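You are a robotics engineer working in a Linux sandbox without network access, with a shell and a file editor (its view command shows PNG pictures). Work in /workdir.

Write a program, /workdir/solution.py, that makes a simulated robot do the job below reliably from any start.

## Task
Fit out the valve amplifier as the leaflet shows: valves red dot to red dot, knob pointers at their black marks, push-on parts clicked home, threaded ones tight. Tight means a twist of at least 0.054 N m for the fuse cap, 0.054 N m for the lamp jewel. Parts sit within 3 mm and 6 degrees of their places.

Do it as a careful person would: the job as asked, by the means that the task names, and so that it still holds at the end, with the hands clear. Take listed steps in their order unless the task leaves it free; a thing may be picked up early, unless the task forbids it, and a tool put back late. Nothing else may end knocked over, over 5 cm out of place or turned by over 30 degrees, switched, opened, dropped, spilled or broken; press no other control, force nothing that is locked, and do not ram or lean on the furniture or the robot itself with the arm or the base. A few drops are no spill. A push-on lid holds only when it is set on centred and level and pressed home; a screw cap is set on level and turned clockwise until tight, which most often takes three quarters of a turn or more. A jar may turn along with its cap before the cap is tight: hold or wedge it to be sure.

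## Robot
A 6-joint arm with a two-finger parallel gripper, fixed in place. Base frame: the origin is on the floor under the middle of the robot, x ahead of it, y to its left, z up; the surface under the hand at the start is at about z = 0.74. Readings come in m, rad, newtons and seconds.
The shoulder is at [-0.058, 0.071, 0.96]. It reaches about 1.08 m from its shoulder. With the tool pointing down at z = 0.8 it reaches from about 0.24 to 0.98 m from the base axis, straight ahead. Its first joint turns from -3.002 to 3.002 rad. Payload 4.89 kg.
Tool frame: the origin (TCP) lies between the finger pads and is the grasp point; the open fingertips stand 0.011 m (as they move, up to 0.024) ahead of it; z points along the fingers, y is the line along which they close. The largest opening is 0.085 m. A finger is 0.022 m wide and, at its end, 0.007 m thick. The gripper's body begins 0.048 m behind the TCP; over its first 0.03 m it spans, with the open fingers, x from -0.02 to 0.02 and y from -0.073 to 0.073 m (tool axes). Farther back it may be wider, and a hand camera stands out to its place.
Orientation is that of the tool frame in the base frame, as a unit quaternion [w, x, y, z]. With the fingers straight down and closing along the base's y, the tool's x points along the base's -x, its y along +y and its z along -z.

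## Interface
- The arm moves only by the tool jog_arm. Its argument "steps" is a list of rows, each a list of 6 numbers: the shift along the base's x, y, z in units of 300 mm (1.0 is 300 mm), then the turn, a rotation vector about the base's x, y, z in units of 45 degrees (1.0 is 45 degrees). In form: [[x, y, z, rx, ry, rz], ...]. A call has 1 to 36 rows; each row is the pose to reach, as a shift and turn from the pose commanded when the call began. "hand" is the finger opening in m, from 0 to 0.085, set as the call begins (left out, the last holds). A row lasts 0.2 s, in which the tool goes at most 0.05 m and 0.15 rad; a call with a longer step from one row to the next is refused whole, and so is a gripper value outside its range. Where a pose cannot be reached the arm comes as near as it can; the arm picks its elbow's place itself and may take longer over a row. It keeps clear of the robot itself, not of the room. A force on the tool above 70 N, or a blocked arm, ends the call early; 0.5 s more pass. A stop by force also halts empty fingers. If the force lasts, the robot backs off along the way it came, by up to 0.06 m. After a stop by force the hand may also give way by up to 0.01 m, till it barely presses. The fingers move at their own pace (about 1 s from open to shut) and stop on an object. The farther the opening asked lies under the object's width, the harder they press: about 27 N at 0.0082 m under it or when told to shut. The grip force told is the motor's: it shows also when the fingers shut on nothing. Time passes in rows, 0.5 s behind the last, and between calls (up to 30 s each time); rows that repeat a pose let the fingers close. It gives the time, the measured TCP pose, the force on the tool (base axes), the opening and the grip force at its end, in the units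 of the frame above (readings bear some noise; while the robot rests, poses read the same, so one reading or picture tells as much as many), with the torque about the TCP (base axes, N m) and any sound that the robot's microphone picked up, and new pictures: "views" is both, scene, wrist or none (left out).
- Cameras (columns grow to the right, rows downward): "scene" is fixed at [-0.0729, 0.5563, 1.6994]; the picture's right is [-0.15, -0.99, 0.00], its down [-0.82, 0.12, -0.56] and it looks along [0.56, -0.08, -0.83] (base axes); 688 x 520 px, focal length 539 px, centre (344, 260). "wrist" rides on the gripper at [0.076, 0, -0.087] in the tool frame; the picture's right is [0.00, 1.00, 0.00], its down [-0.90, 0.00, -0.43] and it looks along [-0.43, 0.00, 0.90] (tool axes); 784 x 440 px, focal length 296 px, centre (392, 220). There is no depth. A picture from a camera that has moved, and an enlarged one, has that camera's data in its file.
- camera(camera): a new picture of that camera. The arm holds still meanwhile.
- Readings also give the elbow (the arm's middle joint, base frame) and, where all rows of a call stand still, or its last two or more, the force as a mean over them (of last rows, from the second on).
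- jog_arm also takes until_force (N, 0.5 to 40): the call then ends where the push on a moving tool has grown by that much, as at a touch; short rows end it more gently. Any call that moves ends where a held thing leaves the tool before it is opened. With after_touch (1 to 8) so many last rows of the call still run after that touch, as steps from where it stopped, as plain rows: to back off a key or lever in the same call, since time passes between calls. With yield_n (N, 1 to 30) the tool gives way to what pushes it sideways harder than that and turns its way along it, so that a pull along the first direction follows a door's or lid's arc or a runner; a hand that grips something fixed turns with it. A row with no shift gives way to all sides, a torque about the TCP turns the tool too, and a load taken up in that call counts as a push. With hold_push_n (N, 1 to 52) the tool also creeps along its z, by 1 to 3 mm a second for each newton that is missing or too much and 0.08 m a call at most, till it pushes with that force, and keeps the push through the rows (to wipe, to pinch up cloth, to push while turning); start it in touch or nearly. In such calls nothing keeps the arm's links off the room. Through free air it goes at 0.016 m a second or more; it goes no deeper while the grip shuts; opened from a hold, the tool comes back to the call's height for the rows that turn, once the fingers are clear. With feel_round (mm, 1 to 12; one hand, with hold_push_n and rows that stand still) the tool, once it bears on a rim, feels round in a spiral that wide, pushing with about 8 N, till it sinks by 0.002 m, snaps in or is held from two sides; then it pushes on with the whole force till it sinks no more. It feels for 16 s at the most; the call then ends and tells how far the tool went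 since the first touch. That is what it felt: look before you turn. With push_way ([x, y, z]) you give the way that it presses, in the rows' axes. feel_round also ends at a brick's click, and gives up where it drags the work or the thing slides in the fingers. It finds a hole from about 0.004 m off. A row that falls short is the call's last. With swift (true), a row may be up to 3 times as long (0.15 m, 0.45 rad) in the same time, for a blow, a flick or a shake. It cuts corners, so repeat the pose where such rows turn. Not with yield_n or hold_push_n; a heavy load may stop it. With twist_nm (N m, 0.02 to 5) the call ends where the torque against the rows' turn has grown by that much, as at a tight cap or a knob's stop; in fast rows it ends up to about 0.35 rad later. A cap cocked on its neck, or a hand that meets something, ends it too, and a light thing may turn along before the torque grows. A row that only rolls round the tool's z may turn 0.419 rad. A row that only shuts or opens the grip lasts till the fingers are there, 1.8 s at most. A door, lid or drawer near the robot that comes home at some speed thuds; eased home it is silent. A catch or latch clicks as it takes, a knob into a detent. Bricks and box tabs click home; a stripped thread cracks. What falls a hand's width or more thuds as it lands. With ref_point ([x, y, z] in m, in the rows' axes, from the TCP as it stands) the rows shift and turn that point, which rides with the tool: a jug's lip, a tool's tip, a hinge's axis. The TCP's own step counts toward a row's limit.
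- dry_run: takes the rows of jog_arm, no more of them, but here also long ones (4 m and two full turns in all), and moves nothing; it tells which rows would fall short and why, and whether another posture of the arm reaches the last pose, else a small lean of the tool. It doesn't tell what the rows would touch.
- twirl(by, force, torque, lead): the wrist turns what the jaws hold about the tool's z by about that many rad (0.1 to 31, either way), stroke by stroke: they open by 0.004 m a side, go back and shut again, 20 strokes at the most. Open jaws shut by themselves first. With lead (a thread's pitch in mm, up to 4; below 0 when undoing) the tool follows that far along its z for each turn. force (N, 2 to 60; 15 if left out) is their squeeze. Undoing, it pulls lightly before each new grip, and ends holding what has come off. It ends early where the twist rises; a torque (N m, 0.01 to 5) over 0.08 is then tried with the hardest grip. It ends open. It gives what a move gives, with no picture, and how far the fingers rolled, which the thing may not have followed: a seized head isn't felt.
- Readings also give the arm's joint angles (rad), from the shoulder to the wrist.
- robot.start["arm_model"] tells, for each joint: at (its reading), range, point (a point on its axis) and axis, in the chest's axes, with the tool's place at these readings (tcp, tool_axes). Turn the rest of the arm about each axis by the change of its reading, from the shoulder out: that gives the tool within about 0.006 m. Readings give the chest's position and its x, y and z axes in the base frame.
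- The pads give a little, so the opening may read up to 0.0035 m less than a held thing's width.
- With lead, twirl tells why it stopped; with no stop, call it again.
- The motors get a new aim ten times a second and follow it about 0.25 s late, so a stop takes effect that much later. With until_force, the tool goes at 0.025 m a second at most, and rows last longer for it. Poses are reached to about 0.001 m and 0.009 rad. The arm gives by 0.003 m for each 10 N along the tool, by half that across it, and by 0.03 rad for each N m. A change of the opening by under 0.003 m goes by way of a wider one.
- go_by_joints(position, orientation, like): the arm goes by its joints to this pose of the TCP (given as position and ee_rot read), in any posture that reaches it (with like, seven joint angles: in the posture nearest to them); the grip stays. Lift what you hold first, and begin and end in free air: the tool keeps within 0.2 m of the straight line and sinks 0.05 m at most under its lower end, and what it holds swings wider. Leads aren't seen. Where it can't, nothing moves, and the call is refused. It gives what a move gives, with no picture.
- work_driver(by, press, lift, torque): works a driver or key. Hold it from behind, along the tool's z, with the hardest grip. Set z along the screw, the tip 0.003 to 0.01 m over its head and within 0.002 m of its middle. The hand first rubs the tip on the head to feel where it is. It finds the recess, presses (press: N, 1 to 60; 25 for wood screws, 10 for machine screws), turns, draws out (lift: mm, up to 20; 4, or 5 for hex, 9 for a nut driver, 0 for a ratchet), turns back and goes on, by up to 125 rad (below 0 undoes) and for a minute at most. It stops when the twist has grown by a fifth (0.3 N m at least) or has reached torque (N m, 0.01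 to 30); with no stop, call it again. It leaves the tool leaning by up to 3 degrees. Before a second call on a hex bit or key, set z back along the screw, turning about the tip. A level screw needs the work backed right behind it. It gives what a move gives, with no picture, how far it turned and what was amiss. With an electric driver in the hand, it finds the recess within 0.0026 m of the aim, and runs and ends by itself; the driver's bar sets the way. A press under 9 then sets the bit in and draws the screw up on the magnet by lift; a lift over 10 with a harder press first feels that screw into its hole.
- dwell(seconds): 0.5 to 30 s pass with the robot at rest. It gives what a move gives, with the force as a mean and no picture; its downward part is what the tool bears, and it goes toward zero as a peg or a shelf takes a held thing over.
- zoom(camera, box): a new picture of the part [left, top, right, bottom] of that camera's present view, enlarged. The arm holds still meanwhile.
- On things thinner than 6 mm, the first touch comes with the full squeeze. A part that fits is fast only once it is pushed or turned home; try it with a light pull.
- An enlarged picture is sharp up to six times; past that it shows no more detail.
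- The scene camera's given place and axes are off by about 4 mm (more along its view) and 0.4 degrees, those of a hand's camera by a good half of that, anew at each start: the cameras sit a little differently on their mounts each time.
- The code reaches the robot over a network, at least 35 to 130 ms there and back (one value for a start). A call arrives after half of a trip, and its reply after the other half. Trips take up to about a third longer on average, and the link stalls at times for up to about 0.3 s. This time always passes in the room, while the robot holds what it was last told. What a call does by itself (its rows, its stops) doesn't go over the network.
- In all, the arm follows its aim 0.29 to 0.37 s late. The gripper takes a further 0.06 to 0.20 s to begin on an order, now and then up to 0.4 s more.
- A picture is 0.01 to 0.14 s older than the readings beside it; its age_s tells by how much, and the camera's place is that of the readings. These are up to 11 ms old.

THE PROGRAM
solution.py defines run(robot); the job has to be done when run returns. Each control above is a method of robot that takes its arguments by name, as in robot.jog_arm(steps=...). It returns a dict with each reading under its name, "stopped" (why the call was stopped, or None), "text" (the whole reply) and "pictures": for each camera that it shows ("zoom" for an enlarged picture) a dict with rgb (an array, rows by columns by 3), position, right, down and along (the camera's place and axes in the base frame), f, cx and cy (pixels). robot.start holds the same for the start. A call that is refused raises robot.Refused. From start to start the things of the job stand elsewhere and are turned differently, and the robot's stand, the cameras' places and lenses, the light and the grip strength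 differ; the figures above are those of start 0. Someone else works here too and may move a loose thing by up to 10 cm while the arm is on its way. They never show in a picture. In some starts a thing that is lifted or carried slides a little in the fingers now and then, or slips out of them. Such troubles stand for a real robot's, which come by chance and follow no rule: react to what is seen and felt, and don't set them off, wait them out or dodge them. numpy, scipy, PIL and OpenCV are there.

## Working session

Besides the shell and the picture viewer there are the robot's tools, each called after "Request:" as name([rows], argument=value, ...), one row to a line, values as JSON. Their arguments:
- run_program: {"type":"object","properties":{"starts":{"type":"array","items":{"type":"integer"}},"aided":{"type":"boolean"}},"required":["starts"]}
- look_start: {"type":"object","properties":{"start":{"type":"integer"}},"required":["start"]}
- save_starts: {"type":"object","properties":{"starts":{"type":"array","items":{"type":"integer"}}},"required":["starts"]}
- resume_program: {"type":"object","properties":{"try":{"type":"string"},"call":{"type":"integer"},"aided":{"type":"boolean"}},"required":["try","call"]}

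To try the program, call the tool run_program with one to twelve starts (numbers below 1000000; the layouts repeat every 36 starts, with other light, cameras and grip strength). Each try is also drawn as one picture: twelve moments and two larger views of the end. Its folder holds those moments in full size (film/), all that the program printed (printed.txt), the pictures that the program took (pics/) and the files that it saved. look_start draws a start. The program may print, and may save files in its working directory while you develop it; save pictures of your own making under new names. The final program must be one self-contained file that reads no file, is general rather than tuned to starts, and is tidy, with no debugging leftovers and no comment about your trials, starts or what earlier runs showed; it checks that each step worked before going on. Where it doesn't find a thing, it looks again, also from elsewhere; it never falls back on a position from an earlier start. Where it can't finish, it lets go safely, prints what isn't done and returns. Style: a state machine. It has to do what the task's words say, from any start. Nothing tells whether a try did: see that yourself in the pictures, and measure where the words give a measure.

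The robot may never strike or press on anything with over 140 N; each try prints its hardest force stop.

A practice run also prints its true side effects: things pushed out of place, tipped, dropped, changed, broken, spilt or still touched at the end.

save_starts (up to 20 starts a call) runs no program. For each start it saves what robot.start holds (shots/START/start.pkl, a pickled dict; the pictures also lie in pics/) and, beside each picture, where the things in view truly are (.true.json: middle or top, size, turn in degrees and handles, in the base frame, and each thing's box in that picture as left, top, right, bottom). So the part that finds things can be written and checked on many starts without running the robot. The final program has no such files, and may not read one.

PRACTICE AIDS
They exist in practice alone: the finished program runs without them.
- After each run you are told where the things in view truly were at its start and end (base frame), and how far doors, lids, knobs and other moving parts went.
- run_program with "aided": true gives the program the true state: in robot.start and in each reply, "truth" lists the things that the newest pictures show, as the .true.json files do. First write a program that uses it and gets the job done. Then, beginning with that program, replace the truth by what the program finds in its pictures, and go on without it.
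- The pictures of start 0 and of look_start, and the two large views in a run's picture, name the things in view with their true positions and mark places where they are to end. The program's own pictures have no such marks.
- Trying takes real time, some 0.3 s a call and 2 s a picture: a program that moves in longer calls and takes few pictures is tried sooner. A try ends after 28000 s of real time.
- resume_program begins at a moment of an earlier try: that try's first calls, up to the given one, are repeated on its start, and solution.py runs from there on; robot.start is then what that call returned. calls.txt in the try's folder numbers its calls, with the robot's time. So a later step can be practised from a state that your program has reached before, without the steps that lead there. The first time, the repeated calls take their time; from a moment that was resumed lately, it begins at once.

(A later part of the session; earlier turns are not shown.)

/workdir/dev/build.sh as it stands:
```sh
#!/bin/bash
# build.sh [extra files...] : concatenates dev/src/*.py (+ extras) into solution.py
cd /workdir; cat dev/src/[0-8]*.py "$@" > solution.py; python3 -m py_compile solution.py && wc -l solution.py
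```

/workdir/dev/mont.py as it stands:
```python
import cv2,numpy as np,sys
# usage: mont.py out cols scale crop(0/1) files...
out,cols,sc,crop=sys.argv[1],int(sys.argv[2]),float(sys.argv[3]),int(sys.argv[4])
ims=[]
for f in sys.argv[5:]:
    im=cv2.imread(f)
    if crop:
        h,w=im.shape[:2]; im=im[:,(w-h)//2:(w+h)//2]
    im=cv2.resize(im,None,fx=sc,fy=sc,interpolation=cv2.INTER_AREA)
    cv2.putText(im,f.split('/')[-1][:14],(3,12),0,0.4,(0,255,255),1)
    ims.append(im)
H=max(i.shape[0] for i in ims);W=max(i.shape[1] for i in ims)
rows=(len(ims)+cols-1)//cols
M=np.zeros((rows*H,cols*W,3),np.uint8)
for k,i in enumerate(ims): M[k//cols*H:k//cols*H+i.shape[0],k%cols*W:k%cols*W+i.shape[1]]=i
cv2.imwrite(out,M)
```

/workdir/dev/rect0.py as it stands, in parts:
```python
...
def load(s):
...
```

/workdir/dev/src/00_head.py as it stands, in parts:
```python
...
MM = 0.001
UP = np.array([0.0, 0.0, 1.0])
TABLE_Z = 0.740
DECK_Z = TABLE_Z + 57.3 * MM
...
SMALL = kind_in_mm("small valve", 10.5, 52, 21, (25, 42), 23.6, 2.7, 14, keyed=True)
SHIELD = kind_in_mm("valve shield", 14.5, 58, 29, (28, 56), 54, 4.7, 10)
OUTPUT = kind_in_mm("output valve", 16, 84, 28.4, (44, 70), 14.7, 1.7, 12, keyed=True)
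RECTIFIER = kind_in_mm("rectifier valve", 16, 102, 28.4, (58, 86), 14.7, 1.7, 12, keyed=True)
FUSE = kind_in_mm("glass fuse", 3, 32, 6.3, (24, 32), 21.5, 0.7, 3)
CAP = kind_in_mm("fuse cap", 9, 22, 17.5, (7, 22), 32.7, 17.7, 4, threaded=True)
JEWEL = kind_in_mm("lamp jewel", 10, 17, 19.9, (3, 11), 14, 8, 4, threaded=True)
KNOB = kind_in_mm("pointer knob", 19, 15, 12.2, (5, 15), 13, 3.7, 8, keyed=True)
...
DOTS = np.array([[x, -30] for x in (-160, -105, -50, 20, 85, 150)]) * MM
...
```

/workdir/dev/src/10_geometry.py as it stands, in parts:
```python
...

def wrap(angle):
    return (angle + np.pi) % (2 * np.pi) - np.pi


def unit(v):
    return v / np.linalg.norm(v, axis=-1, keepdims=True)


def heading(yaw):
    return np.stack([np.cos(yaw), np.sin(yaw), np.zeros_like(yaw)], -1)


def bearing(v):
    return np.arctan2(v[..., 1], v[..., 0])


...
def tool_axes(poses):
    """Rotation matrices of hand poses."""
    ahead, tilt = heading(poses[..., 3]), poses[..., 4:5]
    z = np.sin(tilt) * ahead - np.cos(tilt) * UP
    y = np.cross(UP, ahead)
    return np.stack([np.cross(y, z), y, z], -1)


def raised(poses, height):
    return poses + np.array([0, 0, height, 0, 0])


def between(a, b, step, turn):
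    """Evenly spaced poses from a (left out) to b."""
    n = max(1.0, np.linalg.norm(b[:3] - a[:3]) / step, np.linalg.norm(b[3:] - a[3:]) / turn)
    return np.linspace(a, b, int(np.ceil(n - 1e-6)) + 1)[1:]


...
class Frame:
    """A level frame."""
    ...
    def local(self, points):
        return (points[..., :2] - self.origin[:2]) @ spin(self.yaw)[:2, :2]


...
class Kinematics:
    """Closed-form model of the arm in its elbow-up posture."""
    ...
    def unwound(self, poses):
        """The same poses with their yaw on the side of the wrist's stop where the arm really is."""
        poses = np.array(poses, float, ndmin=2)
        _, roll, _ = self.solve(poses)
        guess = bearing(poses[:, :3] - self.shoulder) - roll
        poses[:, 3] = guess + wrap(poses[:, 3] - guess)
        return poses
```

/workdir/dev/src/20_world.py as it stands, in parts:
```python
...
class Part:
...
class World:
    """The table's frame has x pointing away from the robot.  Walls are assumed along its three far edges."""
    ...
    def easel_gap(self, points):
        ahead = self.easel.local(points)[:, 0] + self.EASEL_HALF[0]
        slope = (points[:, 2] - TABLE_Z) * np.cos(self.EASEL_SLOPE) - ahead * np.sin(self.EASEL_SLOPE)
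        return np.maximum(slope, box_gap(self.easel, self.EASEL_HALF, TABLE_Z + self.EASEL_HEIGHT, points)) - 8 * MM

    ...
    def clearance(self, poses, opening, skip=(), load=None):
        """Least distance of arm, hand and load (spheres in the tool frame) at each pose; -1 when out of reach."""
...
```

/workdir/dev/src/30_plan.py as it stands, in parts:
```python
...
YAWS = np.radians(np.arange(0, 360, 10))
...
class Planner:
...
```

```bash
cd /workdir; cat >> dev/src/30_plan.py <<'E'

    def viewpoint(self, target, distance, direction, yaw, opening, yaw_weight=0.1):
        """A clear pose whose camera sees target from about this distance and direction, with about this yaw."""
        home = unit((self.kinematics.shoulder - target) * [1, 1, 0])
        ways = unit(direction + np.outer([0, 0.2, 0.45, 0.8], home))
        grid = np.meshgrid(YAWS, np.radians([-36, -24, -12, 0, 12, 24, 36]), [1, 1.25, 1.6, 2.1], range(len(ways)))
        yaws, tilts, scales, way = (values.ravel() for values in grid)
        poses = np.c_[target + ways[way] * (distance * scales)[:, None], yaws, tilts]
        axes = tool_axes(poses)
        poses[:, :3] -= axes @ CAMERA_PLACE
        ray = np.einsum("nij,ni->nj", axes @ CAMERA_AXES, -ways[way])
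        across, down = np.arctan2(ray[:, 0], ray[:, 2]), np.arctan2(ray[:, 1], ray[:, 2])
        cost = (abs(down + 0.27) + 0.5 * abs(across) + 0.5 * abs(tilts) + 1.2 * (scales - 1) + 0.8 * way
                + yaw_weight * abs(wrap(yaws - yaw)))
        order = [i for i in np.argsort(cost) if abs(across[i]) < 0.6 and -0.5 < down[i] < -0.02]
        for batch in np.array_split(order, len(order) // 60 + 1):
            clear = self.world.clearance(poses[batch], opening) > 18 * MM
            if clear.any():
                return poses[batch][np.argmax(clear)]
        return None
E
python3 - <<'E'
s=open('/workdir/dev/src/10_geometry.py').read()
s=s.replace('''def wrap(angle):''','''CAMERA_PLACE = np.array([0.076, 0, -0.087])
CAMERA_AXES = np.array([[0, 1, 0], [-0.903, 0, -0.430], [-0.430, 0, 0.903]]).T  # right, down, along


def wrap(angle):''',1)
open('/workdir/dev/src/10_geometry.py','w').write(s)
E
cat > dev/src/40_arm.py <<'E'


# ---------------------------------------------------------------------------------------------------------------------
# Moving the arm.

class Trouble(Exception):
    """A step did not go as planned."""


class Arm:
    """Rows count from the pose last commanded, so that pose is tracked here as the aim."""
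    GIVE = 0.3 * MM  # per newton along the tool; the pose readings do not show it

    def __init__(self, robot, kinematics):
        self.robot, self.kinematics = robot, kinematics
        self.read(robot.start)
        self.opening = self.width
        self.aim, self.aim_axes = self.pose, self.axes

    def read(self, reply):
        w, x, y, z = reply["ee_rot"]
        self.position, self.axes = np.array(reply["position"]), Rotation.from_quat([x, y, z, w]).as_matrix()
        yaw = bearing(self.axes[:, 1]) - np.pi / 2
        tilt = np.arctan2(self.axes[:, 2] @ heading(yaw), -self.axes[2, 2])
        self.pose = self.kinematics.unwound(np.r_[self.position, yaw, tilt])[0]
        self.force = np.array(reply.get("mean force") or reply["force"])
        self.torque, self.width = np.array(reply["ft_torque"]), reply["grip_width"]
        self.stopped, self.text = reply.get("stopped"), reply["text"]

    def jog(self, poses, hold=0, hand=None, **options):
        """One call through these poses, standing still for hold more rows.  Tells whether it ran to its end."""
        poses = np.vstack([poses, np.repeat([poses[-1]], hold, 0)])
        turns = Rotation.from_matrix(tool_axes(poses) @ self.aim_axes.T).as_rotvec()
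        rows = np.c_[(poses[:, :3] - self.aim[:3]) / 0.3, turns / (np.pi / 4)].round(6)
        if hand is not None:
            self.opening = options["hand"] = float(np.clip(hand, 0, 0.085))
        self.read(self.robot.jog_arm(steps=rows.tolist(), views="none", **options))
        self.aim, self.aim_axes = poses[-1], tool_axes(poses[-1])
        if self.stopped or np.linalg.norm(self.position - self.aim[:3]) > 6 * MM:
            self.aim, self.aim_axes = self.pose, self.axes
            return False
        return True

    def near_aim(self, pose):
        """The same pose, with its yaw counted on from the aim's."""
        return np.r_[pose[:3], self.aim[3] + wrap(pose[3] - self.aim[3]), pose[4]]

    def line(self, goal, step=0.02, turn=0.1, **options):
        """A short straight move."""
        goal = self.near_aim(goal)
        step = max(step, np.linalg.norm(goal[:3] - self.aim[:3]) / 30)
        return self.jog(between(self.aim, goal, step, turn), **options)

    def follow(self, waypoints, hand=None):
        """A move through free air that pauses at each corner."""
        self.aim = self.kinematics.unwound(self.aim)[0]
        rows, last = [], self.aim
        for waypoint in waypoints:
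            if np.linalg.norm(waypoint - last) > 1e-4 or not rows:
                rows += [*between(last, waypoint, 0.04, 0.13), waypoint]
            last = waypoint
        while rows:
            count = sum(np.cumprod([np.linalg.norm(row[3:] - self.aim[3:]) < 2.7 for row in rows[:36]]))
            if not self.jog(np.array(rows[:count]), hand=hand):
                return False
            rows, hand = rows[count:], None
        return True

    def set_hand(self, opening):
        return self.jog(self.aim[None], hand=opening)

    def feel(self):
        """The mean force while standing still."""
        self.jog(self.aim[None], hold=3)
        return self.force

    def heard(self, sound):
        return any(line.startswith("heard") and sound in line for line in self.text.splitlines())
E
cat > dev/src/50_view.py <<'E'


# ---------------------------------------------------------------------------------------------------------------------
# Pictures.

class View:
    """A picture and its camera.  lens is the shared correction of that camera: shift, turn and focal length."""
    FREE_ROWS = 258  # the fingers show below this row of the hand camera

    def __init__(self, picture, lens, rows=None):
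        self.rgb, self.lens = np.ascontiguousarray(picture["rgb"][:rows, :, :3]), lens
        u, _, vt = np.linalg.svd(np.array([picture["right"], picture["down"], picture["along"]]).T)
        self.stated = np.array(picture["position"]), u @ vt, picture["f"]
        self.centre = np.array([picture["cx"], picture["cy"]])

    def camera(self):
        position, axes, f = self.stated
        turn = Rotation.from_rotvec(self.lens[3:6]).as_matrix()
        return position + axes @ self.lens[:3], axes @ turn, f * (1 + self.lens[6])

    @property
    def position(self):
        return self.camera()[0]

    def pixels(self, points):
        position, axes, f = self.camera()
        q = (points - position) @ axes
        return self.centre + f * q[..., :2] / np.maximum(q[..., 2:], 1e-3)

    def rays(self, pixels):
        _, axes, f = self.camera()
        flat = (np.asarray(pixels) - self.centre) / f
        return unit(np.concatenate([flat, np.ones_like(flat[..., :1])], -1) @ axes.T)

    def on_level(self, pixels, z):
        rays, position = self.rays(pixels), self.position
        return position + rays * (z - position[2]) / rays[..., 2:]

    def sample(self, points, image=None):
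        """The image (the picture, if none is given) at these points; nan where they are out of sight."""
        image = np.float32(self.rgb if image is None else image)
        at = np.float32(np.clip(self.pixels(points) - 0.5, -9, 9999))
        values = cv2.remap(image, at.reshape(-1, at.shape[-2], 2), None, cv2.INTER_LINEAR,
                           borderMode=cv2.BORDER_CONSTANT, borderValue=(np.nan,) * 4)
        return values.reshape(at.shape[:-1] + image.shape[2:])

    def colours(self, blur=0.8):
        """Brightness, and the logarithms of red over green and of green over blue."""
        smooth = cv2.GaussianBlur(np.float32(self.rgb), (0, 0), blur)
        red, green, blue = np.log(smooth + 3).transpose(2, 0, 1)
        return smooth.mean(2), red - green, green - blue

    def table_mask(self):
        _, warm, yellow = self.colours(1.0)
        return np.float32((warm > 0.33) & (warm - yellow > 0.25))


def level_grid(frame, half, step, z):
    """Points on a level rectangle, rows along the frame's y and columns along its x."""
    x, y = (np.arange(-round(h / step), round(h / step) + 1) * step for h in np.broadcast_to(half, 2))
    return frame.world(np.stack(np.meshgrid(x, y), -1), z)


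def blobs(mask):
    """The connected patches of a mask."""
    count, labels = cv2.connectedComponents(np.uint8(mask))
    return [labels == i for i in range(1, count)]


def table_points(views, base):
    """Points of the room's table level where the pictures show the table's colour."""
    points = level_grid(Frame(base, 0), 1.5, 4 * MM, TABLE_Z)
    mask = np.any([view.sample(points, view.table_mask()) > 0.5 for view in views], 0)
    mask = cv2.morphologyEx(np.uint8(mask), cv2.MORPH_OPEN, np.ones((5, 5)))
    _, labels, stats, _ = cv2.connectedComponentsWithStats(mask)
    return points[(mask > 0) & (stats[labels, cv2.CC_STAT_AREA] > 300)]


def find_table(views, base):
    """The table's frame and half sizes, or None."""
    points = table_points(views, base)
    if len(points) < 8000:
        return None
    centre, sizes, angle = cv2.minAreaRect(np.float32(points[:, :2]))
    yaw = np.radians(angle) + (np.pi / 2 if sizes[0] > sizes[1] else 0)
    yaw += np.pi * (heading(yaw)[:2] @ (centre - base[:2]) < 0)
    return Frame(np.r_[centre, TABLE_Z], wrap(yaw)), np.sort(sizes) / 2


def find_chassis(view, table, half):
    """The chassis' frame from the row of red dots on its blue deck, or None."""
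    points = level_grid(table, half, 1 * MM, DECK_Z)
    _, warm, _ = view.colours(0.6)
    warm = np.nan_to_num(view.sample(points, warm))
    around = cv2.medianBlur(np.uint8(np.clip(warm * 100 + 100, 0, 255)), 17) / 100 - 1
    count, labels, stats, _ = cv2.connectedComponentsWithStats(np.uint8((warm > around + 0.45) & (around < 0.05)))
    spots = np.array([points[labels == i].mean(0) for i in range(1, count) if 15 < stats[i, cv2.CC_STAT_AREA] < 110])
    best, best_score = None, 3.5
    for a in spots:
        for b in spots:
            for i, j in zip(*np.triu_indices(len(DOTS), 3)):
                if abs(np.linalg.norm(b - a) / (DOTS[j, 0] - DOTS[i, 0]) - 1) < 0.03:
                    frame = Frame((a + b) / 2, bearing(b - a))
                    frame.origin = frame.world(-(DOTS[i] + DOTS[j]) / 2, DECK_Z)
                    misses = np.linalg.norm(frame.world(DOTS, DECK_Z)[:, None] - spots, axis=2).min(1)
                    score = np.sum(np.exp(-(misses / (4 * MM)) ** 2))
                    if score > best_score:
                        best, best_score = frame, score
    return best


def dot_sightings(view, chassis, search):
    """(view, index, pixel) for each red dot of the chassis that shows whole within search of its place."""
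    sightings, step = [], 0.2 * MM
    for index, place in enumerate(chassis.world(DOTS, DECK_Z)):
        points = level_grid(Frame(place, 0), search + 5 * MM, step, DECK_Z)
        red, green, blue = np.nan_to_num(view.sample(points)).transpose(2, 0, 1)
        for blob in blobs(red > 1.5 * green + 5):
            if not 25 < blob.sum() * (step / MM) ** 2 < 55:
                continue
            near = ndimage.binary_dilation(blob, iterations=5)
            ring = ndimage.binary_dilation(near, iterations=3) & ~near
            shade = green + blue - red
            outside, inside = np.median(shade[ring]), np.median(shade[blob])
            if np.mean(blue[ring] > 0.9 * red[ring]) < 0.9 or green[ring].min() < 1:
                continue
            weight = np.clip((outside - shade[near]) / (outside - inside) / 0.6 - 1 / 3, 0, 1)
            spread = np.linalg.eigvalsh(np.cov(points[near][:, :2].T, aweights=weight))
            if spread[1] < 1.12 * spread[0]:
                sightings.append((view, index, view.pixels(np.average(points[near], 0, weight))))
    return sightings


def fit_chassis(sightings, chassis, lens=None):
    """The chassis' frame and the typical miss.  If lens is given, the camera's correction is fitted too, in place."""
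    doubt = np.array([4 * MM] * 3 + [0.006] * 3 + [0.005])

    def misses(x):
        prior = x[3:] / doubt * 0.1 if lens is not None else []
        if lens is not None:
            lens[:] = x[3:]
        places = Frame(x[:2], x[2]).world(DOTS, DECK_Z)
        return np.r_[np.ravel([(view.on_level(pixel, DECK_Z) - places[index])[:2] / MM
                               for view, index, pixel in sightings]), prior]

    start = np.r_[chassis.origin[:2], chassis.yaw, [] if lens is None else lens]
    rough = least_squares(misses, start, x_scale=MM, loss="soft_l1", f_scale=2)
    x = least_squares(misses, rough.x, x_scale=MM, loss="cauchy", f_scale=0.2).x
    return Frame(np.r_[x[:2], DECK_Z], x[2]), np.percentile(abs(misses(x)), 80) * MM
E
cat > dev/src/70_eyes.py <<'E'


# ---------------------------------------------------------------------------------------------------------------------
# Looking round.

class Eyes:
    """Takes the hand camera to where things can be seen, and keeps the world up to date."""

    def __init__(self, robot, arm, planner):
        self.robot, self.arm, self.planner, self.world = robot, arm, planner, planner.world
        self.lens = np.zeros(7)
        self.wide = robot.start["pictures"]["wrist"]

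    def go(self, goal, opening=None):
        """Takes the empty hand to goal along a clear route."""
        for _ in range(3):
            route = self.planner.route(self.arm.aim, goal, max(self.arm.opening, opening or 0))
            if route and self.arm.follow(route, hand=opening):
                return
            self.arm.line(raised(self.arm.aim, 0.04))
        raise Trouble("the hand could not get to its place")

    def picture(self):
        return View(self.robot.camera(camera="wrist")["pictures"]["wrist"], self.lens, View.FREE_ROWS)

    def zoom(self, points, margin=0.0, rows=View.FREE_ROWS):
        """An enlarged picture of these points with a margin round them, as far as they are in sight."""
        arm, wide = self.arm, self.wide
        q = (np.atleast_2d(points) - arm.position - arm.axes @ CAMERA_PLACE) @ arm.axes @ CAMERA_AXES
        q[:, 2] = np.maximum(q[:, 2], 0.05)
        at, pad = wide["f"] * q[:, :2] / q[:, 2:] + [wide["cx"], wide["cy"]], wide["f"] * margin / q[:, 2:]
        size = np.array([wide["rgb"].shape[1], rows])
        low, high = np.clip((at - pad).min(0), 0, size - 40), np.clip((at + pad).max(0), 40, size)
        picture = self.robot.zoom(camera="wrist", box=[int(v) for v in (*low, *high)])["pictures"]["zoom"]
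        return View(picture, self.lens, int(picture["cy"] + (rows - wide["cy"]) * picture["f"] / wide["f"]))

    def aim_at(self, target, distance, direction=UP, yaw=None, yaw_weight=0.1):
        yaw = self.arm.aim[3] if yaw is None else yaw
        pose = self.planner.viewpoint(target, distance, unit(direction), yaw, self.arm.opening, yaw_weight)
        if pose is None:
            raise Trouble("there is no clear place to look from")
        self.go(pose)

    def overview(self, attempt):
        """Finds the table, the chassis and the leaflet's easel from high above."""
        arm, world, base = self.arm, self.world, self.world.kinematics.shoulder
        pictures = self.robot.start["pictures"]
        seen = table_points([View(pictures["scene"], np.zeros(7)), View(self.wide, self.lens, View.FREE_ROWS)], base)
        middle = (seen.mean(0) if len(seen) else arm.position) - base
        ahead = bearing(middle)
        place = base + heading(ahead) * np.clip(np.hypot(*middle[:2]) - 0.2 + 0.06 * attempt, 0.4, 0.65)
        place[2] = TABLE_Z + 0.52 - 0.04 * attempt
        arm.follow([np.r_[place, arm.aim[3:]]], hand=0.04)
        views = []
        for turn, tilt in ((0, -0.2), (0.5, 0.2), (-0.5, 0.2)):
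            arm.follow(world.kinematics.unwound(np.r_[place, ahead + turn, tilt]))
            views.append(self.picture())
        table = find_table(views, base)
        if table is None:
            raise Trouble("the table was not found")
        world.table, world.table_half = table
        self.overviews = views
        self.find_easel(views)
        for view in views:
            world.chassis = world.chassis or find_chassis(view, *table)
        if world.chassis is None:
            raise Trouble("the chassis was not found")

    def calibrate(self):
        """Looks at the chassis' dots from many sides, and fits the chassis' place and the camera's errors to them."""
        world, views = self.world, []
        ahead = bearing(world.chassis.origin - world.kinematics.shoulder)
        for k, turn in enumerate(np.linspace(2.5, -2.5, 8)):
            target = world.chassis.world(((-0.105, 0.085)[k // 2 % 2], -0.03), DECK_Z)
            side = heading(world.chassis.yaw - np.pi / 2 + (-0.9, 0, 0.9)[k % 3])
            self.aim_at(target, (0.2, 0.3)[k % 2], UP + 0.3 * side, ahead + turn, 1.5)
            views.append(self.zoom(target, (0.075, 0.15)[k % 2]))
        for search in (18 * MM, 3 * MM):
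            sightings = [s for view in views for s in dot_sightings(view, world.chassis, search)]
            if len(sightings) < 12:
                raise Trouble("too few of the chassis' dots were seen")
            world.chassis, miss = fit_chassis(sightings, world.chassis, self.lens)
        if miss > 0.4 * MM:
            raise Trouble("the camera could not be calibrated")
        self.calibration = len(sightings), miss

    def survey_views(self):
        world, views = self.world, []
        for row, u in enumerate((-0.62, 0, 0.55)):
            for v in (-0.72, -0.24, 0.24, 0.72)[::(-1) ** row]:
                target = world.table.world(world.table_half * (u, v), TABLE_Z)
                if world.easel_gap(target[None])[0] > -0.01:
                    self.aim_at(target, 0.4, UP, world.table.yaw, 0.5)
                    views.append(self.zoom(target, 0.16))
        return views
E
cat > dev/rec.py <<'E'


# ================================================= DEV ONLY =========================================================
import pickle, time, traceback
LOG = open('log.txt', 'w')
def L(*a):
    print(*[np.round(x, 4).tolist() if isinstance(x, (np.ndarray, np.floating, float)) else x for x in a], file=LOG, flush=True)
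KINDS = {k.name: k for k in (SMALL, SHIELD, OUTPUT, RECTIFIER, FUSE, CAP, JEWEL, KNOB)}
def extra(r):
    skip = ('time', 'position', 'ee_rot', 'force', 'ft_torque', 'grip_width', 'gripper_force', 'joint angles', 'elbow', 'chest', 'joints allow', 'mean force', 'stops so far', 'truth')
    return ' | '.join(l for l in r['text'].split('\n') if l and not l.startswith(skip))
class Rec:
    """Counts calls, keeps the truth and what each picture was for."""
    def __init__(s, robot):
        s.r, s.n, s.start, s.Refused = robot, 0, robot.start, robot.Refused
        s.pics, s.tag, s.truth, s.last, s.t = [], '', robot.start.get('truth', []), robot.start, 0
    def __getattr__(s, name):
        def call(**kw):
            r = getattr(s.r, name)(**kw); s.n += 1
            if 'position' in r: s.last = r; s.t = r['time']
            if r.get('pictures'):
                s.truth = r.get('truth', [])
                for k, p in r['pictures'].items():
                    s.pics.append(dict(n=s.n, cam=k, tag=s.tag, truth=s.truth, meta={a: b for a, b in p.items() if a != 'rgb'},
                                       tool={a: s.last[a] for a in ('position', 'ee_rot', 'grip_width')}))
            if name != 'dry_run' and not r.get('pictures') and (r.get('stopped') or extra(r)): L('   call', s.n, 't', s.t, s.tag, extra(r))
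            return r
        return call
    def save(s, **more):
        pickle.dump(dict(pics=s.pics, **more), open('rec.pkl', 'wb'))
def part_of(t):
    k = KINDS[t['name']]; c = np.array(t['centre']); y = np.radians(t['yaw'])
    if t['tilt'] > 20: return Part(k, c - heading(y) * k.height / 2, heading(y))
    foot = np.r_[c[:2], t['foot_top_z'][0]]
    if k is KNOB: foot = foot - 0.004 * heading(y + np.pi / 2)
    return Part(k, foot, yaw=y)
def seen_things(rec, first=0):
    th = {}
    for p in rec.pics[first:]:
        for t in p['truth']: th[(t['name'], tuple(t['centre']))] = t
    return list(th.values())
E
cat > dev/expA.py <<'E'
class TrueEyes(Eyes):
    def find_easel(s, views):
        t = [t for t in seen_things(s.robot) if t['name'] == 'leaflet']
        s.world.easel = Frame(np.array(t[0]['centre']), np.radians(t[0]['yaw'] + 90)) if t else Frame(s.world.table.world((0.18, 0.27), 0.74), s.world.table.yaw)
        L('easel', t)
def run(robot):
    rec = Rec(robot); world = World(Kinematics(robot.start)); arm = Arm(rec, world.kinematics); eyes = TrueEyes(rec, arm, Planner(world))
    try:
        rec.tag = 'overview'; eyes.overview(0)
        L('table', world.table.origin, np.degrees(world.table.yaw), world.table_half, 'chassis', world.chassis.origin, np.degrees(world.chassis.yaw))
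        rec.tag = 'calib'; eyes.calibrate()
        L('calib', eyes.calibration, eyes.lens * 1000, world.chassis.origin, np.degrees(world.chassis.yaw), [t for t in seen_things(rec) if 'chassis' in t['name']])
        rec.tag = 'survey'; eyes.survey_views()
        print('ok', eyes.calibration[0], round(eyes.calibration[1] * 1000, 2), len(seen_things(rec)), rec.t)
    except Exception:
        L(traceback.format_exc()); print(traceback.format_exc()[-300:])
    rec.save(lens=eyes.lens, chassis=world.chassis and (world.chassis.origin, world.chassis.yaw), table=world.table and (world.table.origin, world.table.yaw, world.table_half), base=world.kinematics.shoulder)
E
dev/build.sh dev/rec.py dev/expA.py
```

```text
853 solution.py
```

Request:
run_program(starts=[43,69], aided=true)

```text
start 43: the program ran to its end; ended at 9 s after 7 calls; force stops 0; side effects: none; picture: runs/011_start43/film.png
truly, at the start (base frame, m): amplifier chassis middle [0.844, -0.048, 0.805], turned 169.0 degrees; small valve middle [0.677, 0.206, 0.766], turned 164.0 degrees; valve shield middle [0.653, 0.403, 0.769], turned -13.0 degrees; small valve middle [0.703, 0.356, 0.766], turned 48.0 degrees; valve shield middle [0.544, 0.296, 0.769], turned 131.0 degrees; small valve middle [0.741, 0.227, 0.75], turned -11.0 degrees; valve shield middle [0.773, 0.396, 0.769], turned 27.0 degrees; output valve middle [0.726, -0.25, 0.788], turned -123.0 degrees; output valve middle [0.79, -0.302, 0.782], turned -162.0 degrees; rectifier valve middle [0.557, -0.286, 0.756], turned -100.0 degrees; pointer knob middle [0.685, -0.337, 0.748], turned -99.0 degrees; pointer knob middle [0.769, -0.363, 0.748], turned 178.0 degrees; pointer knob middle [0.689, -0.417, 0.748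], turned -132.0 degrees; fuse cap middle [0.542, -0.197, 0.751], turned -179.0 degrees; lamp jewel middle [0.549, -0.38, 0.749], turned -107.0 degrees; valve holder middle [0.693, 0.313, 0.753], turned -101.0 degrees
truly, at the end (base frame, m): amplifier chassis middle [0.844, -0.048, 0.805], turned 169.0 degrees; small valve middle [0.677, 0.206, 0.766], turned 164.0 degrees; valve shield middle [0.653, 0.403, 0.769], turned -13.0 degrees; small valve middle [0.703, 0.356, 0.766], turned 48.0 degrees; valve shield middle [0.544, 0.296, 0.769], turned 131.0 degrees; small valve middle [0.741, 0.227, 0.75], turned -11.0 degrees; valve shield middle [0.773, 0.396, 0.769], turned 27.0 degrees; output valve middle [0.726, -0.25, 0.788], turned -123.0 degrees; output valve middle [0.79, -0.302, 0.782], turned -162.0 degrees; rectifier valve middle [0.557, -0.286, 0.756], turned -100.0 degrees; pointer knob middle [0.685, -0.337, 0.748], turned -99.0 degrees; pointer knob middle [0.769, -0.363, 0.748], turned 178.0 degrees; pointer knob middle [0.689, -0.417, 0.748], turned -132.0 degrees; fuse cap middle [0.542, -0.197, 0.751], turned -179.0 degrees; lamp jewel middle [0.549, -0.38, 0.749], turned -107.0 degrees
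Traceback (most recent call last):
  File "solution.py", line 845, in run
    rec.tag = 'overview'; eyes.overview(0)
                          ~~~~~~~~~~~~~^^^
  File "solution.py", line 767, in overview
    raise Trouble("the chassis was not found")
<run_path>.Trouble: the chassis was not found

start 69: the program ran to its end; ended at 10 s after 7 calls; force stops 0; side effects: none; picture: runs/011_start69/film.png
truly, at the start (base frame, m): amplifier chassis middle [0.727, 0.524, 0.805], turned 40.0 degrees; small valve middle [0.373, 0.64, 0.779], turned -21.0 degrees; valve shield middle [0.543, 0.591, 0.769], turned -136.0 degrees; small valve middle [0.373, 0.743, 0.766], turned 4.0 degrees; valve shield middle [0.549, 0.701, 0.769], turned -135.0 degrees; small valve middle [0.488, 0.858, 0.766], turned -13.0 degrees; valve shield middle [0.3, 0.609, 0.769], turned 112.0 degrees; output valve middle [0.883, 0.345, 0.788], turned -63.0 degrees; output valve middle [0.841, 0.422, 0.782], turned -106.0 degrees; rectifier valve middle [0.849, 0.293, 0.797], turned -18.0 degrees; pointer knob middle [0.737, 0.167, 0.748], turned -3.0 degrees; pointer knob middle [0.916, 0.248, 0.748], turned -124.0 degrees; pointer knob middle [1.032, 0.379, 0.748], turned -170.0 degrees; lamp jewel middle [0.579, 0.329, 0.749], turned -147.0 degrees
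truly, at the end (base frame, m): amplifier chassis middle [0.727, 0.524, 0.805], turned 40.0 degrees; small valve middle [0.373, 0.64, 0.779], turned -21.0 degrees; valve shield middle [0.543, 0.591, 0.769], turned -136.0 degrees; small valve middle [0.373, 0.743, 0.766], turned 4.0 degrees; valve shield middle [0.549, 0.701, 0.769], turned -135.0 degrees; small valve middle [0.488, 0.858, 0.766], turned -13.0 degrees; valve shield middle [0.3, 0.609, 0.769], turned 112.0 degrees; output valve middle [0.883, 0.345, 0.788], turned -63.0 degrees; output valve middle [0.841, 0.422, 0.782], turned -106.0 degrees; rectifier valve middle [0.849, 0.293, 0.797], turned -18.0 degrees; pointer knob middle [0.737, 0.167, 0.748], turned -3.0 degrees; pointer knob middle [0.916, 0.248, 0.748], turned -124.0 degrees; pointer knob middle [1.032, 0.379, 0.748], turned -170.0 degrees; fuse cap middle [0.895, 0.473, 0.751], turned -24.0 degrees; lamp jewel middle [0.579, 0.329, 0.749], turned -147.0 degrees
Traceback (most recent call last):
  File "solution.py", line 845, in run
    rec.tag = 'overview'; eyes.overview(0)
                          ~~~~~~~~~~~~~^^^
  File "solution.py", line 767, in overview
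    raise Trouble("the chassis was not found")
<run_path>.Trouble: the chassis was not found
```

```bash
cd /workdir; ls runs/011_start43/pics; cat runs/011_start43/calls.txt | cut -c1-150; cat runs/011_start43/log.txt runs/011_start69/log.txt | grep -v '^ ' | cut -c1-250; python3 dev/mont.py view/a.png 3 0.62 0 runs/011_start43/pics/00[1-9]_wrist.png runs/011_start69/pics/00[1-9]_wrist.png
```

```text
000_scene.json
000_scene.png
000_wrist.json
000_wrist.png
003_wrist.json
003_wrist.png
006_wrist.json
006_wrist.png
008_wrist.json
008_wrist.png
1 2.4 s jog_arm
2 3.9 s jog_arm
3 4.0 s camera
4 6.1 s jog_arm
5 6.2 s camera
6 8.9 s jog_arm
7 9.0 s camera
easel []
Traceback (most recent call last):
<run_path>.Trouble: the chassis was not found

easel []
Traceback (most recent call last):
<run_path>.Trouble: the chassis was not found
```

View /workdir/view/a.png

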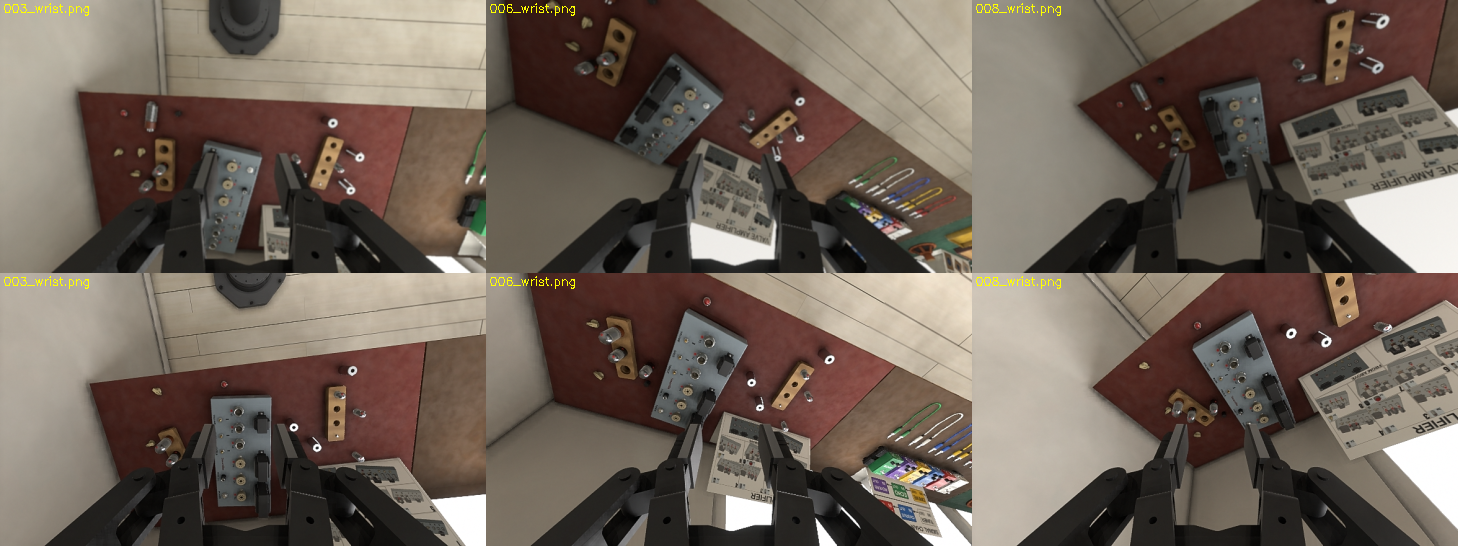

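```bash
cd /workdir; python3 - <<'E'
s=open('dev/src/50_view.py').read()
s=s.replace("FREE_ROWS = 258","FREE_ROWS = 240")
s=s.replace('''def find_chassis(view, table, half):
    """The chassis' frame from the row of red dots on its blue deck, or None."""
    points = level_grid(table, half, 1 * MM, DECK_Z)
''','''def find_easel(views, table, half):
    """The frame of the easel whose sloping sheet best explains where paper hides the table."""
    masks = []
    for view in views:
        light, warm, yellow = view.colours(1.0)
        rows, columns = np.indices(light.shape) + 0.5
        behind = table.local(view.on_level(np.stack([columns, rows], -1), TABLE_Z))
        cloth = view.table_mask()
        paper = ((abs(warm - 0.05) < 0.13) & (warm + yellow > -0.02) & (light > np.median(light[cloth > 0]))
                 & np.all(abs(behind) < half - 0.02, -1))
        masks.append(cv2.GaussianBlur(np.float32(paper) - 2 * cloth, (0, 0), 1.5))
    run = World.EASEL_HEIGHT / np.tan(World.EASEL_SLOPE)

    def scores(places, count):
        up, side = (g.ravel() for g in np.meshgrid((np.arange(count) + 0.5) / count, np.linspace(-1, 1, 2 * count)))
        ahead, yaw = heading(places[:, None, 2]), places[:, None, 2]
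        points = (table.world(places[:, None, :2], TABLE_Z) + up[:, None] * World.EASEL_HEIGHT * UP
                  + (run * up - World.EASEL_HALF[0])[:, None] * ahead
                  + side[:, None] * World.EASEL_HALF[1] * heading(yaw + np.pi / 2))
        return sum(np.nansum(view.sample(points, mask), 1) for view, mask in zip(views, masks))

    def around(middle, spans, counts):
        axes = [m + np.linspace(-span, span, count) for m, span, count in zip(middle, spans, counts)]
        return np.stack(np.meshgrid(*axes), -1).reshape(-1, 3)

    places = around((half[0] - 0.16, 0, table.yaw), (0.1, half[1] - 0.15, 0.3), (11, 41, 7))
    for count, shrink in ((8, 1), (20, 0.4), (40, 0.15), (60, 0)):
        best = places[np.argmax(scores(places, count))]
        places = around(best, shrink * np.array([0.02, 0.02, 0.1]), (7, 7, 7))
    return Frame(table.world(best[:2], TABLE_Z), best[2])


def find_deck(views, table, half):
    """The middle of the largest patch of the deck's blue."""
    points = level_grid(table, half, 4 * MM, DECK_Z)
    blue = [view.sample(points, np.float32(sum(view.colours()[1:]) < -0.04)) > 0.5 for view in views]
    density = cv2.GaussianBlur(np.float32(np.any(blue, 0)), (0, 0), 22, borderType=cv2.BORDER_CONSTANT)
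    return points[density > 0.8 * density.max()].mean(0) if density.max() > 0.1 else None


def find_chassis(view, middle):
    """The chassis' frame from the row of red dots on its blue deck, or None."""
    points = level_grid(Frame(middle, 0), 0.28, 1 * MM, DECK_Z)
''')
open('dev/src/50_view.py','w').write(s)
s=open('dev/src/70_eyes.py').read()
a=s.index("        self.overviews = views"); b=s.index("    def calibrate")
s=s[:a]+'''        self.overviews = views
        world.easel, deck = find_easel(views, *table), find_deck(views, *table)
        if deck is not None:
            self.aim_at(deck, 0.42)
            world.chassis = find_chassis(self.zoom(deck, 0.2), deck)
        if world.chassis is None:
            raise Trouble("the chassis was not found")

'''+s[b:]
open('dev/src/70_eyes.py','w').write(s)
s=open('dev/expA.py').read()
s=s[s.index('def run'):].replace('TrueEyes','Eyes').replace("np.degrees(world.chassis.yaw))\n","np.degrees(world.chassis.yaw), 'easel', world.table.local(world.easel.origin), np.degrees(world.easel.yaw - world.table.yaw))\n",1)
open('dev/expA.py','w').write(s)
E
cat > dev/load.py <<'E'
import glob,pickle,numpy as np,cv2,sys,os,types,json
src=''.join(open(f).read() for f in sorted(glob.glob('/workdir/dev/src/[0-8]*.py')))
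open('/workdir/dev/lib.py','w').write(src) if not os.path.exists('/workdir/dev/lib.py') or open('/workdir/dev/lib.py').read()!=src else None
from lib import *
KINDS={k.name:k for k in (SMALL,SHIELD,OUTPUT,RECTIFIER,FUSE,CAP,JEWEL,KNOB)}
class Run:
    def __init__(s,path):
        s.path=path; s.d=pickle.load(open(path+'/rec.pkl','rb')); s.lens=np.array(s.d['lens'])
        files=[f for f in sorted(glob.glob(path+'/pics/*.png'),key=lambda f:int(os.path.basename(f).split('_')[0])) if not os.path.basename(f).startswith('000_')]
        s.pics=s.d['pics']
        assert len(files)==len(s.pics),(path,len(files),len(s.pics))
        for p,f in zip(s.pics,files): p['file']=f
        if s.d.get('table'): s.table=Frame(*s.d['table'][:2]); s.half=s.d['table'][2]
        if s.d.get('chassis'): s.chassis=Frame(*s.d['chassis'])
        s.base=s.d['base']
        s.f0=[p['meta']['f'] for p in s.pics if p['cam']=='wrist'][0]
    def view(s,p,rows=View.FREE_ROWS):
        m=dict(p['meta'],rgb=cv2.imread(p['file'])[...,::-1])
        v=View(m,s.lens,int(m['cy']+(rows-220)*m['f']/s.f0)); v.rec=p
        return v
    def views(s,tag,**k): return [s.view(p,**k) for p in s.pics if p['tag']==tag]
    def things(s,tags=('overview','calib','survey')):
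        th={}
        for p in s.pics:
            if p['tag'] in tags:
                for t in p['truth']: th[(t['name'],tuple(t['centre']))]=t
        return list(th.values())
def runs(pat): return [Run(os.path.dirname(f)) for f in sorted(glob.glob(f'/workdir/runs/{pat}/rec.pkl'))]
def draw(v,im,pts,col=(0,255,0),closed=True):
    cv2.polylines(im,[np.int32(np.clip(v.pixels(pts)-0.5,-3000,3000)*16)],closed,col,1,cv2.LINE_AA,4)
def sheet(ims,cols,out='/workdir/view/a.png',scale=1):
    ims=[cv2.resize(np.uint8(np.clip(np.nan_to_num(i),0,255)),None,fx=scale,fy=scale,interpolation=cv2.INTER_AREA) for i in ims]
    ims=[np.dstack([i]*3) if i.ndim==2 else i for i in ims]
    H=max(i.shape[0] for i in ims);W=max(i.shape[1] for i in ims)
    M=np.zeros(((len(ims)+cols-1)//cols*H,cols*W,3),np.uint8)
    for k,i in enumerate(ims): M[k//cols*H:k//cols*H+i.shape[0],k%cols*W:k%cols*W+i.shape[1]]=i
    cv2.imwrite(out,M[...,::-1])
E
cat > dev/t_easel.py <<'E'
from load import *
import time
ims=[]
for r in runs(sys.argv[1]):
    V=r.views('overview')[:3]; t0=time.time()
    tb,half=find_table(V,r.base); e=find_easel(V,tb,half)
    print(r.path[-9:],tb.origin.round(3),np.degrees(tb.yaw).round(1),half.round(3),tb.local(e.origin).round(3),np.degrees(e.yaw-tb.yaw).round(1),find_deck(V,tb,half).round(3),round(time.time()-t0,1))
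    for v in V:
        im=v.rgb.copy()
        draw(v,im,np.array([e.world((-0.097+0.135*a,0.21*b),0.74+0.265*a) for a,b in ((0,-1),(0,1),(1,1),(1,-1))]))
        draw(v,im,tb.world(half*np.array([(-1,-1),(-1,1),(1,1),(1,-1)]),0.74),(255,255,0)); ims.append(im)
sheet(ims,3,scale=0.62)
E
cd dev; python3 t_easel.py '011*'
```

```text
1_start43 [0.782 0.036 0.74 ] 0.0 [0.298 0.552] [0.197 0.281] -1.3 [ 0.791 -0.008  0.797] 1.8
1_start69 [0.675 0.575 0.74 ] 45.3 [0.302 0.556] [0.2   0.285] -0.4 [0.678 0.469 0.797] 1.8
```

View /workdir/view/a.png

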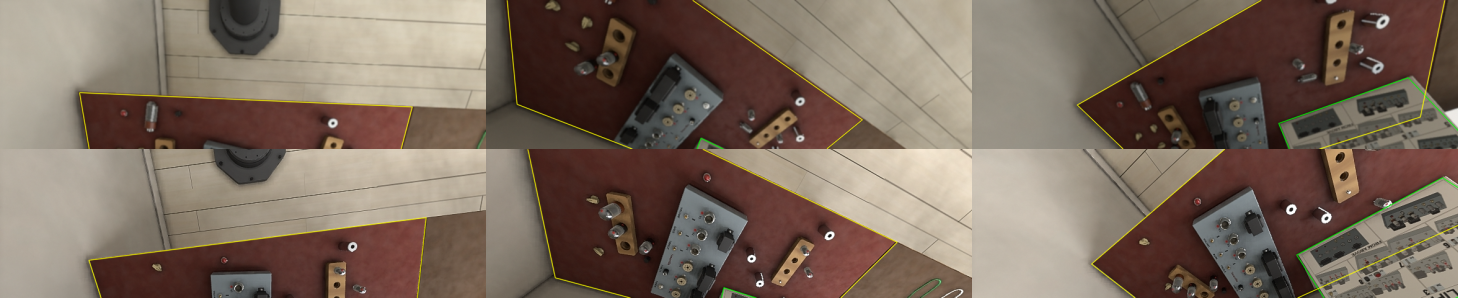

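```bash
cd /workdir; sed -i 's/((0, -0.2), (0.5, 0.2), (-0.5, 0.2))/((0, 0), (0.5, 0.35), (-0.5, 0.35))/' dev/src/70_eyes.py; dev/build.sh dev/rec.py dev/expA.py
```

```text
889 solution.py
```

Request:
run_program(starts=[43,69,49,67], aided=true)

```text
start 43: the program ran to its end; ended at 78 s after 46 calls; force stops 0; side effects: none; picture: runs/012_start43/film.png
truly, at the start (base frame, m): amplifier chassis middle [0.844, -0.048, 0.805], turned 169.0 degrees; small valve middle [0.677, 0.206, 0.766], turned 164.0 degrees; valve shield middle [0.653, 0.403, 0.769], turned -13.0 degrees; small valve middle [0.703, 0.356, 0.766], turned 48.0 degrees; valve shield middle [0.544, 0.296, 0.769], turned 131.0 degrees; small valve middle [0.741, 0.227, 0.75], turned -11.0 degrees; valve shield middle [0.773, 0.396, 0.769], turned 27.0 degrees; output valve middle [0.726, -0.25, 0.788], turned -123.0 degrees; output valve middle [0.79, -0.302, 0.782], turned -162.0 degrees; rectifier valve middle [0.557, -0.286, 0.756], turned -100.0 degrees; pointer knob middle [0.685, -0.337, 0.748], turned -99.0 degrees; pointer knob middle [0.769, -0.363, 0.748], turned 178.0 degrees; pointer knob middle [0.689, -0.417, 0.748], turned -132.0 degrees; fuse cap middle [0.542, -0.197, 0.751], turned -179.0 degrees; lamp jewel middle [0.549, -0.38, 0.749], turned -107.0 degrees; valve holder middle [0.693, 0.313, 0.753], turned -101.0 degrees
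truly, at the end (base frame, m): amplifier chassis middle [0.844, -0.048, 0.805], turned 169.0 degrees; small valve middle [0.677, 0.206, 0.766], turned 164.0 degrees; valve shield middle [0.653, 0.403, 0.769], turned -13.0 degrees; small valve middle [0.703, 0.356, 0.766], turned 48.0 degrees; valve shield middle [0.544, 0.296, 0.769], turned 131.0 degrees; small valve middle [0.741, 0.227, 0.75], turned -11.0 degrees; valve shield middle [0.773, 0.396, 0.769], turned 27.0 degrees; output valve middle [0.726, -0.25, 0.788], turned -123.0 degrees; output valve middle [0.79, -0.302, 0.782], turned -162.0 degrees; rectifier valve middle [0.557, -0.286, 0.756], turned -100.0 degrees; pointer knob middle [0.685, -0.337, 0.748], turned -99.0 degrees; pointer knob middle [0.689, -0.417, 0.748], turned -132.0 degrees; fuse cap middle [0.542, -0.197, 0.751], turned -179.0 degrees; lamp jewel middle [0.549, -0.38, 0.749], turned -107.0 degrees; valve holder middle [0.726, -0.25, 0.753], turned -93.0 degrees; leaflet middle [0.976, 0.316, 0.873], turned -90.0 degrees
ok 31 0.12 19 77.3

start 69: the program ran to its end; ended at 118 s after 51 calls; force stops 0; side effects: none; picture: runs/012_start69/film.png
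truly, at the start (base frame, m): amplifier chassis middle [0.727, 0.524, 0.805], turned 40.0 degrees; small valve middle [0.373, 0.64, 0.779], turned -21.0 degrees; valve shield middle [0.543, 0.591, 0.769], turned -136.0 degrees; small valve middle [0.373, 0.743, 0.766], turned 4.0 degrees; valve shield middle [0.549, 0.701, 0.769], turned -135.0 degrees; small valve middle [0.488, 0.858, 0.766], turned -13.0 degrees; valve shield middle [0.3, 0.609, 0.769], turned 112.0 degrees; output valve middle [0.883, 0.345, 0.788], turned -63.0 degrees; output valve middle [0.841, 0.422, 0.782], turned -106.0 degrees; rectifier valve middle [0.849, 0.293, 0.797], turned -18.0 degrees; pointer knob middle [0.737, 0.167, 0.748], turned -3.0 degrees; pointer knob middle [0.916, 0.248, 0.748], turned -124.0 degrees; pointer knob middle [1.032, 0.379, 0.748], turned -170.0 degrees; lamp jewel middle [0.579, 0.329, 0.749], turned -147.0 degrees
truly, at the end (base frame, m): amplifier chassis middle [0.727, 0.524, 0.805], turned 40.0 degrees; small valve middle [0.373, 0.64, 0.779], turned -21.0 degrees; valve shield middle [0.543, 0.591, 0.769], turned -136.0 degrees; small valve middle [0.373, 0.743, 0.766], turned 4.0 degrees; valve shield middle [0.549, 0.701, 0.769], turned -135.0 degrees; small valve middle [0.488, 0.858, 0.766], turned -13.0 degrees; valve shield middle [0.3, 0.609, 0.769], turned 112.0 degrees; output valve middle [0.883, 0.345, 0.788], turned -63.0 degrees; output valve middle [0.841, 0.422, 0.782], turned -106.0 degrees; rectifier valve middle [0.849, 0.293, 0.797], turned -18.0 degrees; pointer knob middle [0.737, 0.167, 0.748], turned -3.0 degrees; pointer knob middle [0.916, 0.248, 0.748], turned -124.0 degrees; pointer knob middle [1.032, 0.379, 0.748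], turned -170.0 degrees; fuse cap middle [0.895, 0.473, 0.751], turned -24.0 degrees; lamp jewel middle [0.579, 0.329, 0.749], turned -147.0 degrees; valve holder middle [0.883, 0.345, 0.753], turned -33.0 degrees
ok 28 0.09 16 117.5

start 49: the program ran to its end; ended at 85 s after 47 calls; force stops 0; side effects: none; picture: runs/012_start49/film.png
truly, at the start (base frame, m): amplifier chassis middle [0.251, 0.75, 0.805], turned -103.0 degrees; small valve middle [-0.049, 0.539, 0.766], turned -92.0 degrees; valve shield middle [0.049, 0.53, 0.769], turned 93.0 degrees; small valve middle [-0.15, 0.574, 0.766], turned 172.0 degrees; valve shield middle [0.033, 0.582, 0.769], turned 164.0 degrees; small valve middle [-0.017, 0.717, 0.766], turned -161.0 degrees; valve shield middle [0.029, 0.663, 0.769], turned 28.0 degrees; output valve middle [0.449, 0.665, 0.788], turned -30.0 degrees; output valve middle [0.449, 0.727, 0.788], turned 45.0 degrees; rectifier valve middle [0.451, 0.533, 0.756], turned -102.0 degrees; pointer knob middle [0.541, 0.564, 0.748], turned 175.0 degrees; pointer knob middle [0.611, 0.809, 0.748], turned 132.0 degrees; pointer knob middle [0.456, 0.871, 0.748], turned 58.0 degrees; fuse cap middle [0.542, 0.621, 0.751], turned -169.0 degrees; lamp jewel middle [0.521, 0.475, 0.749], turned -3.0 degrees; valve holder middle [0.449, 0.665, 0.753], turned 0.0 degrees
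truly, at the end (base frame, m): amplifier chassis middle [0.251, 0.75, 0.805], turned -103.0 degrees; small valve middle [-0.049, 0.539, 0.766], turned -92.0 degrees; valve shield middle [0.049, 0.53, 0.769], turned 93.0 degrees; small valve middle [-0.15, 0.574, 0.766], turned 172.0 degrees; valve shield middle [0.033, 0.582, 0.769], turned 164.0 degrees; small valve middle [-0.017, 0.717, 0.766], turned -161.0 degrees; valve shield middle [0.029, 0.663, 0.769], turned 28.0 degrees; output valve middle [0.449, 0.665, 0.788], turned -30.0 degrees; output valve middle [0.449, 0.727, 0.788], turned 45.0 degrees; rectifier valve middle [0.451, 0.533, 0.756], turned -102.0 degrees; pointer knob middle [0.541, 0.564, 0.748], turned 175.0 degrees; pointer knob middle [0.611, 0.809, 0.748], turned 132.0 degrees; pointer knob middle [0.456, 0.871, 0.748], turned 58.0 degrees; fuse cap middle [0.542, 0.621, 0.751], turned -169.0 degrees; lamp jewel middle [0.521, 0.475, 0.749], turned -3.0 degrees; valve holder middle [0.449, 0.665, 0.753], turned 0.0 degrees
ok 29 0.08 19 84.7

start 67: the program ran to its end; ended at 68 s after 47 calls; force stops 0; side effects: none; picture: runs/012_start67/film.png
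truly, at the start (base frame, m): amplifier chassis middle [0.38, -0.543, 0.805], turned -43.0 degrees; small valve middle [0.537, -0.126, 0.766], turned 23.0 degrees; valve shield middle [0.384, -0.239, 0.769], turned -168.0 degrees; small valve middle [0.524, -0.26, 0.779], turned -169.0 degrees; valve shield middle [0.463, -0.37, 0.769], turned -147.0 degrees; small valve middle [0.563, -0.291, 0.779], turned -69.0 degrees; valve shield middle [0.606, -0.145, 0.769], turned -9.0 degrees; output valve middle [0.274, -0.652, 0.782], turned 169.0 degrees; output valve middle [0.327, -0.773, 0.782], turned -138.0 degrees; rectifier valve middle [0.125, -0.642, 0.797], turned -114.0 degrees; pointer knob middle [0.059, -0.7, 0.748], turned 167.0 degrees; pointer knob middle [0.28, -0.856, 0.748], turned 170.0 degrees; pointer knob middle [0.176, -0.834, 0.748], turned 8.0 degrees; fuse cap middle [-0.041, -0.764, 0.751], turned 63.0 degrees; lamp jewel middle [0.16, -0.541, 0.749], turned 32.0 degrees; valve holder middle [0.173, -0.681, 0.753], turned -129.0 degrees
truly, at the end (base frame, m): amplifier chassis middle [0.38, -0.543, 0.805], turned -43.0 degrees; small valve middle [0.537, -0.126, 0.766], turned 23.0 degrees; valve shield middle [0.384, -0.239, 0.769], turned -168.0 degrees; small valve middle [0.524, -0.26, 0.779], turned -169.0 degrees; valve shield middle [0.463, -0.37, 0.769], turned -147.0 degrees; small valve middle [0.563, -0.291, 0.779], turned -69.0 degrees; valve shield middle [0.606, -0.145, 0.769], turned -9.0 degrees; output valve middle [0.274, -0.652, 0.782], turned 169.0 degrees; output valve middle [0.327, -0.773, 0.782], turned -138.0 degrees; pointer knob middle [0.28, -0.856, 0.748], turned 170.0 degrees; lamp jewel middle [0.16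, -0.541, 0.749], turned 32.0 degrees; leaflet middle [0.755, -0.436, 0.873], turned -139.0 degrees; valve holder middle [0.173, -0.681, 0.753], turned -129.0 degrees
ok 28 0.1 19 68.2
```

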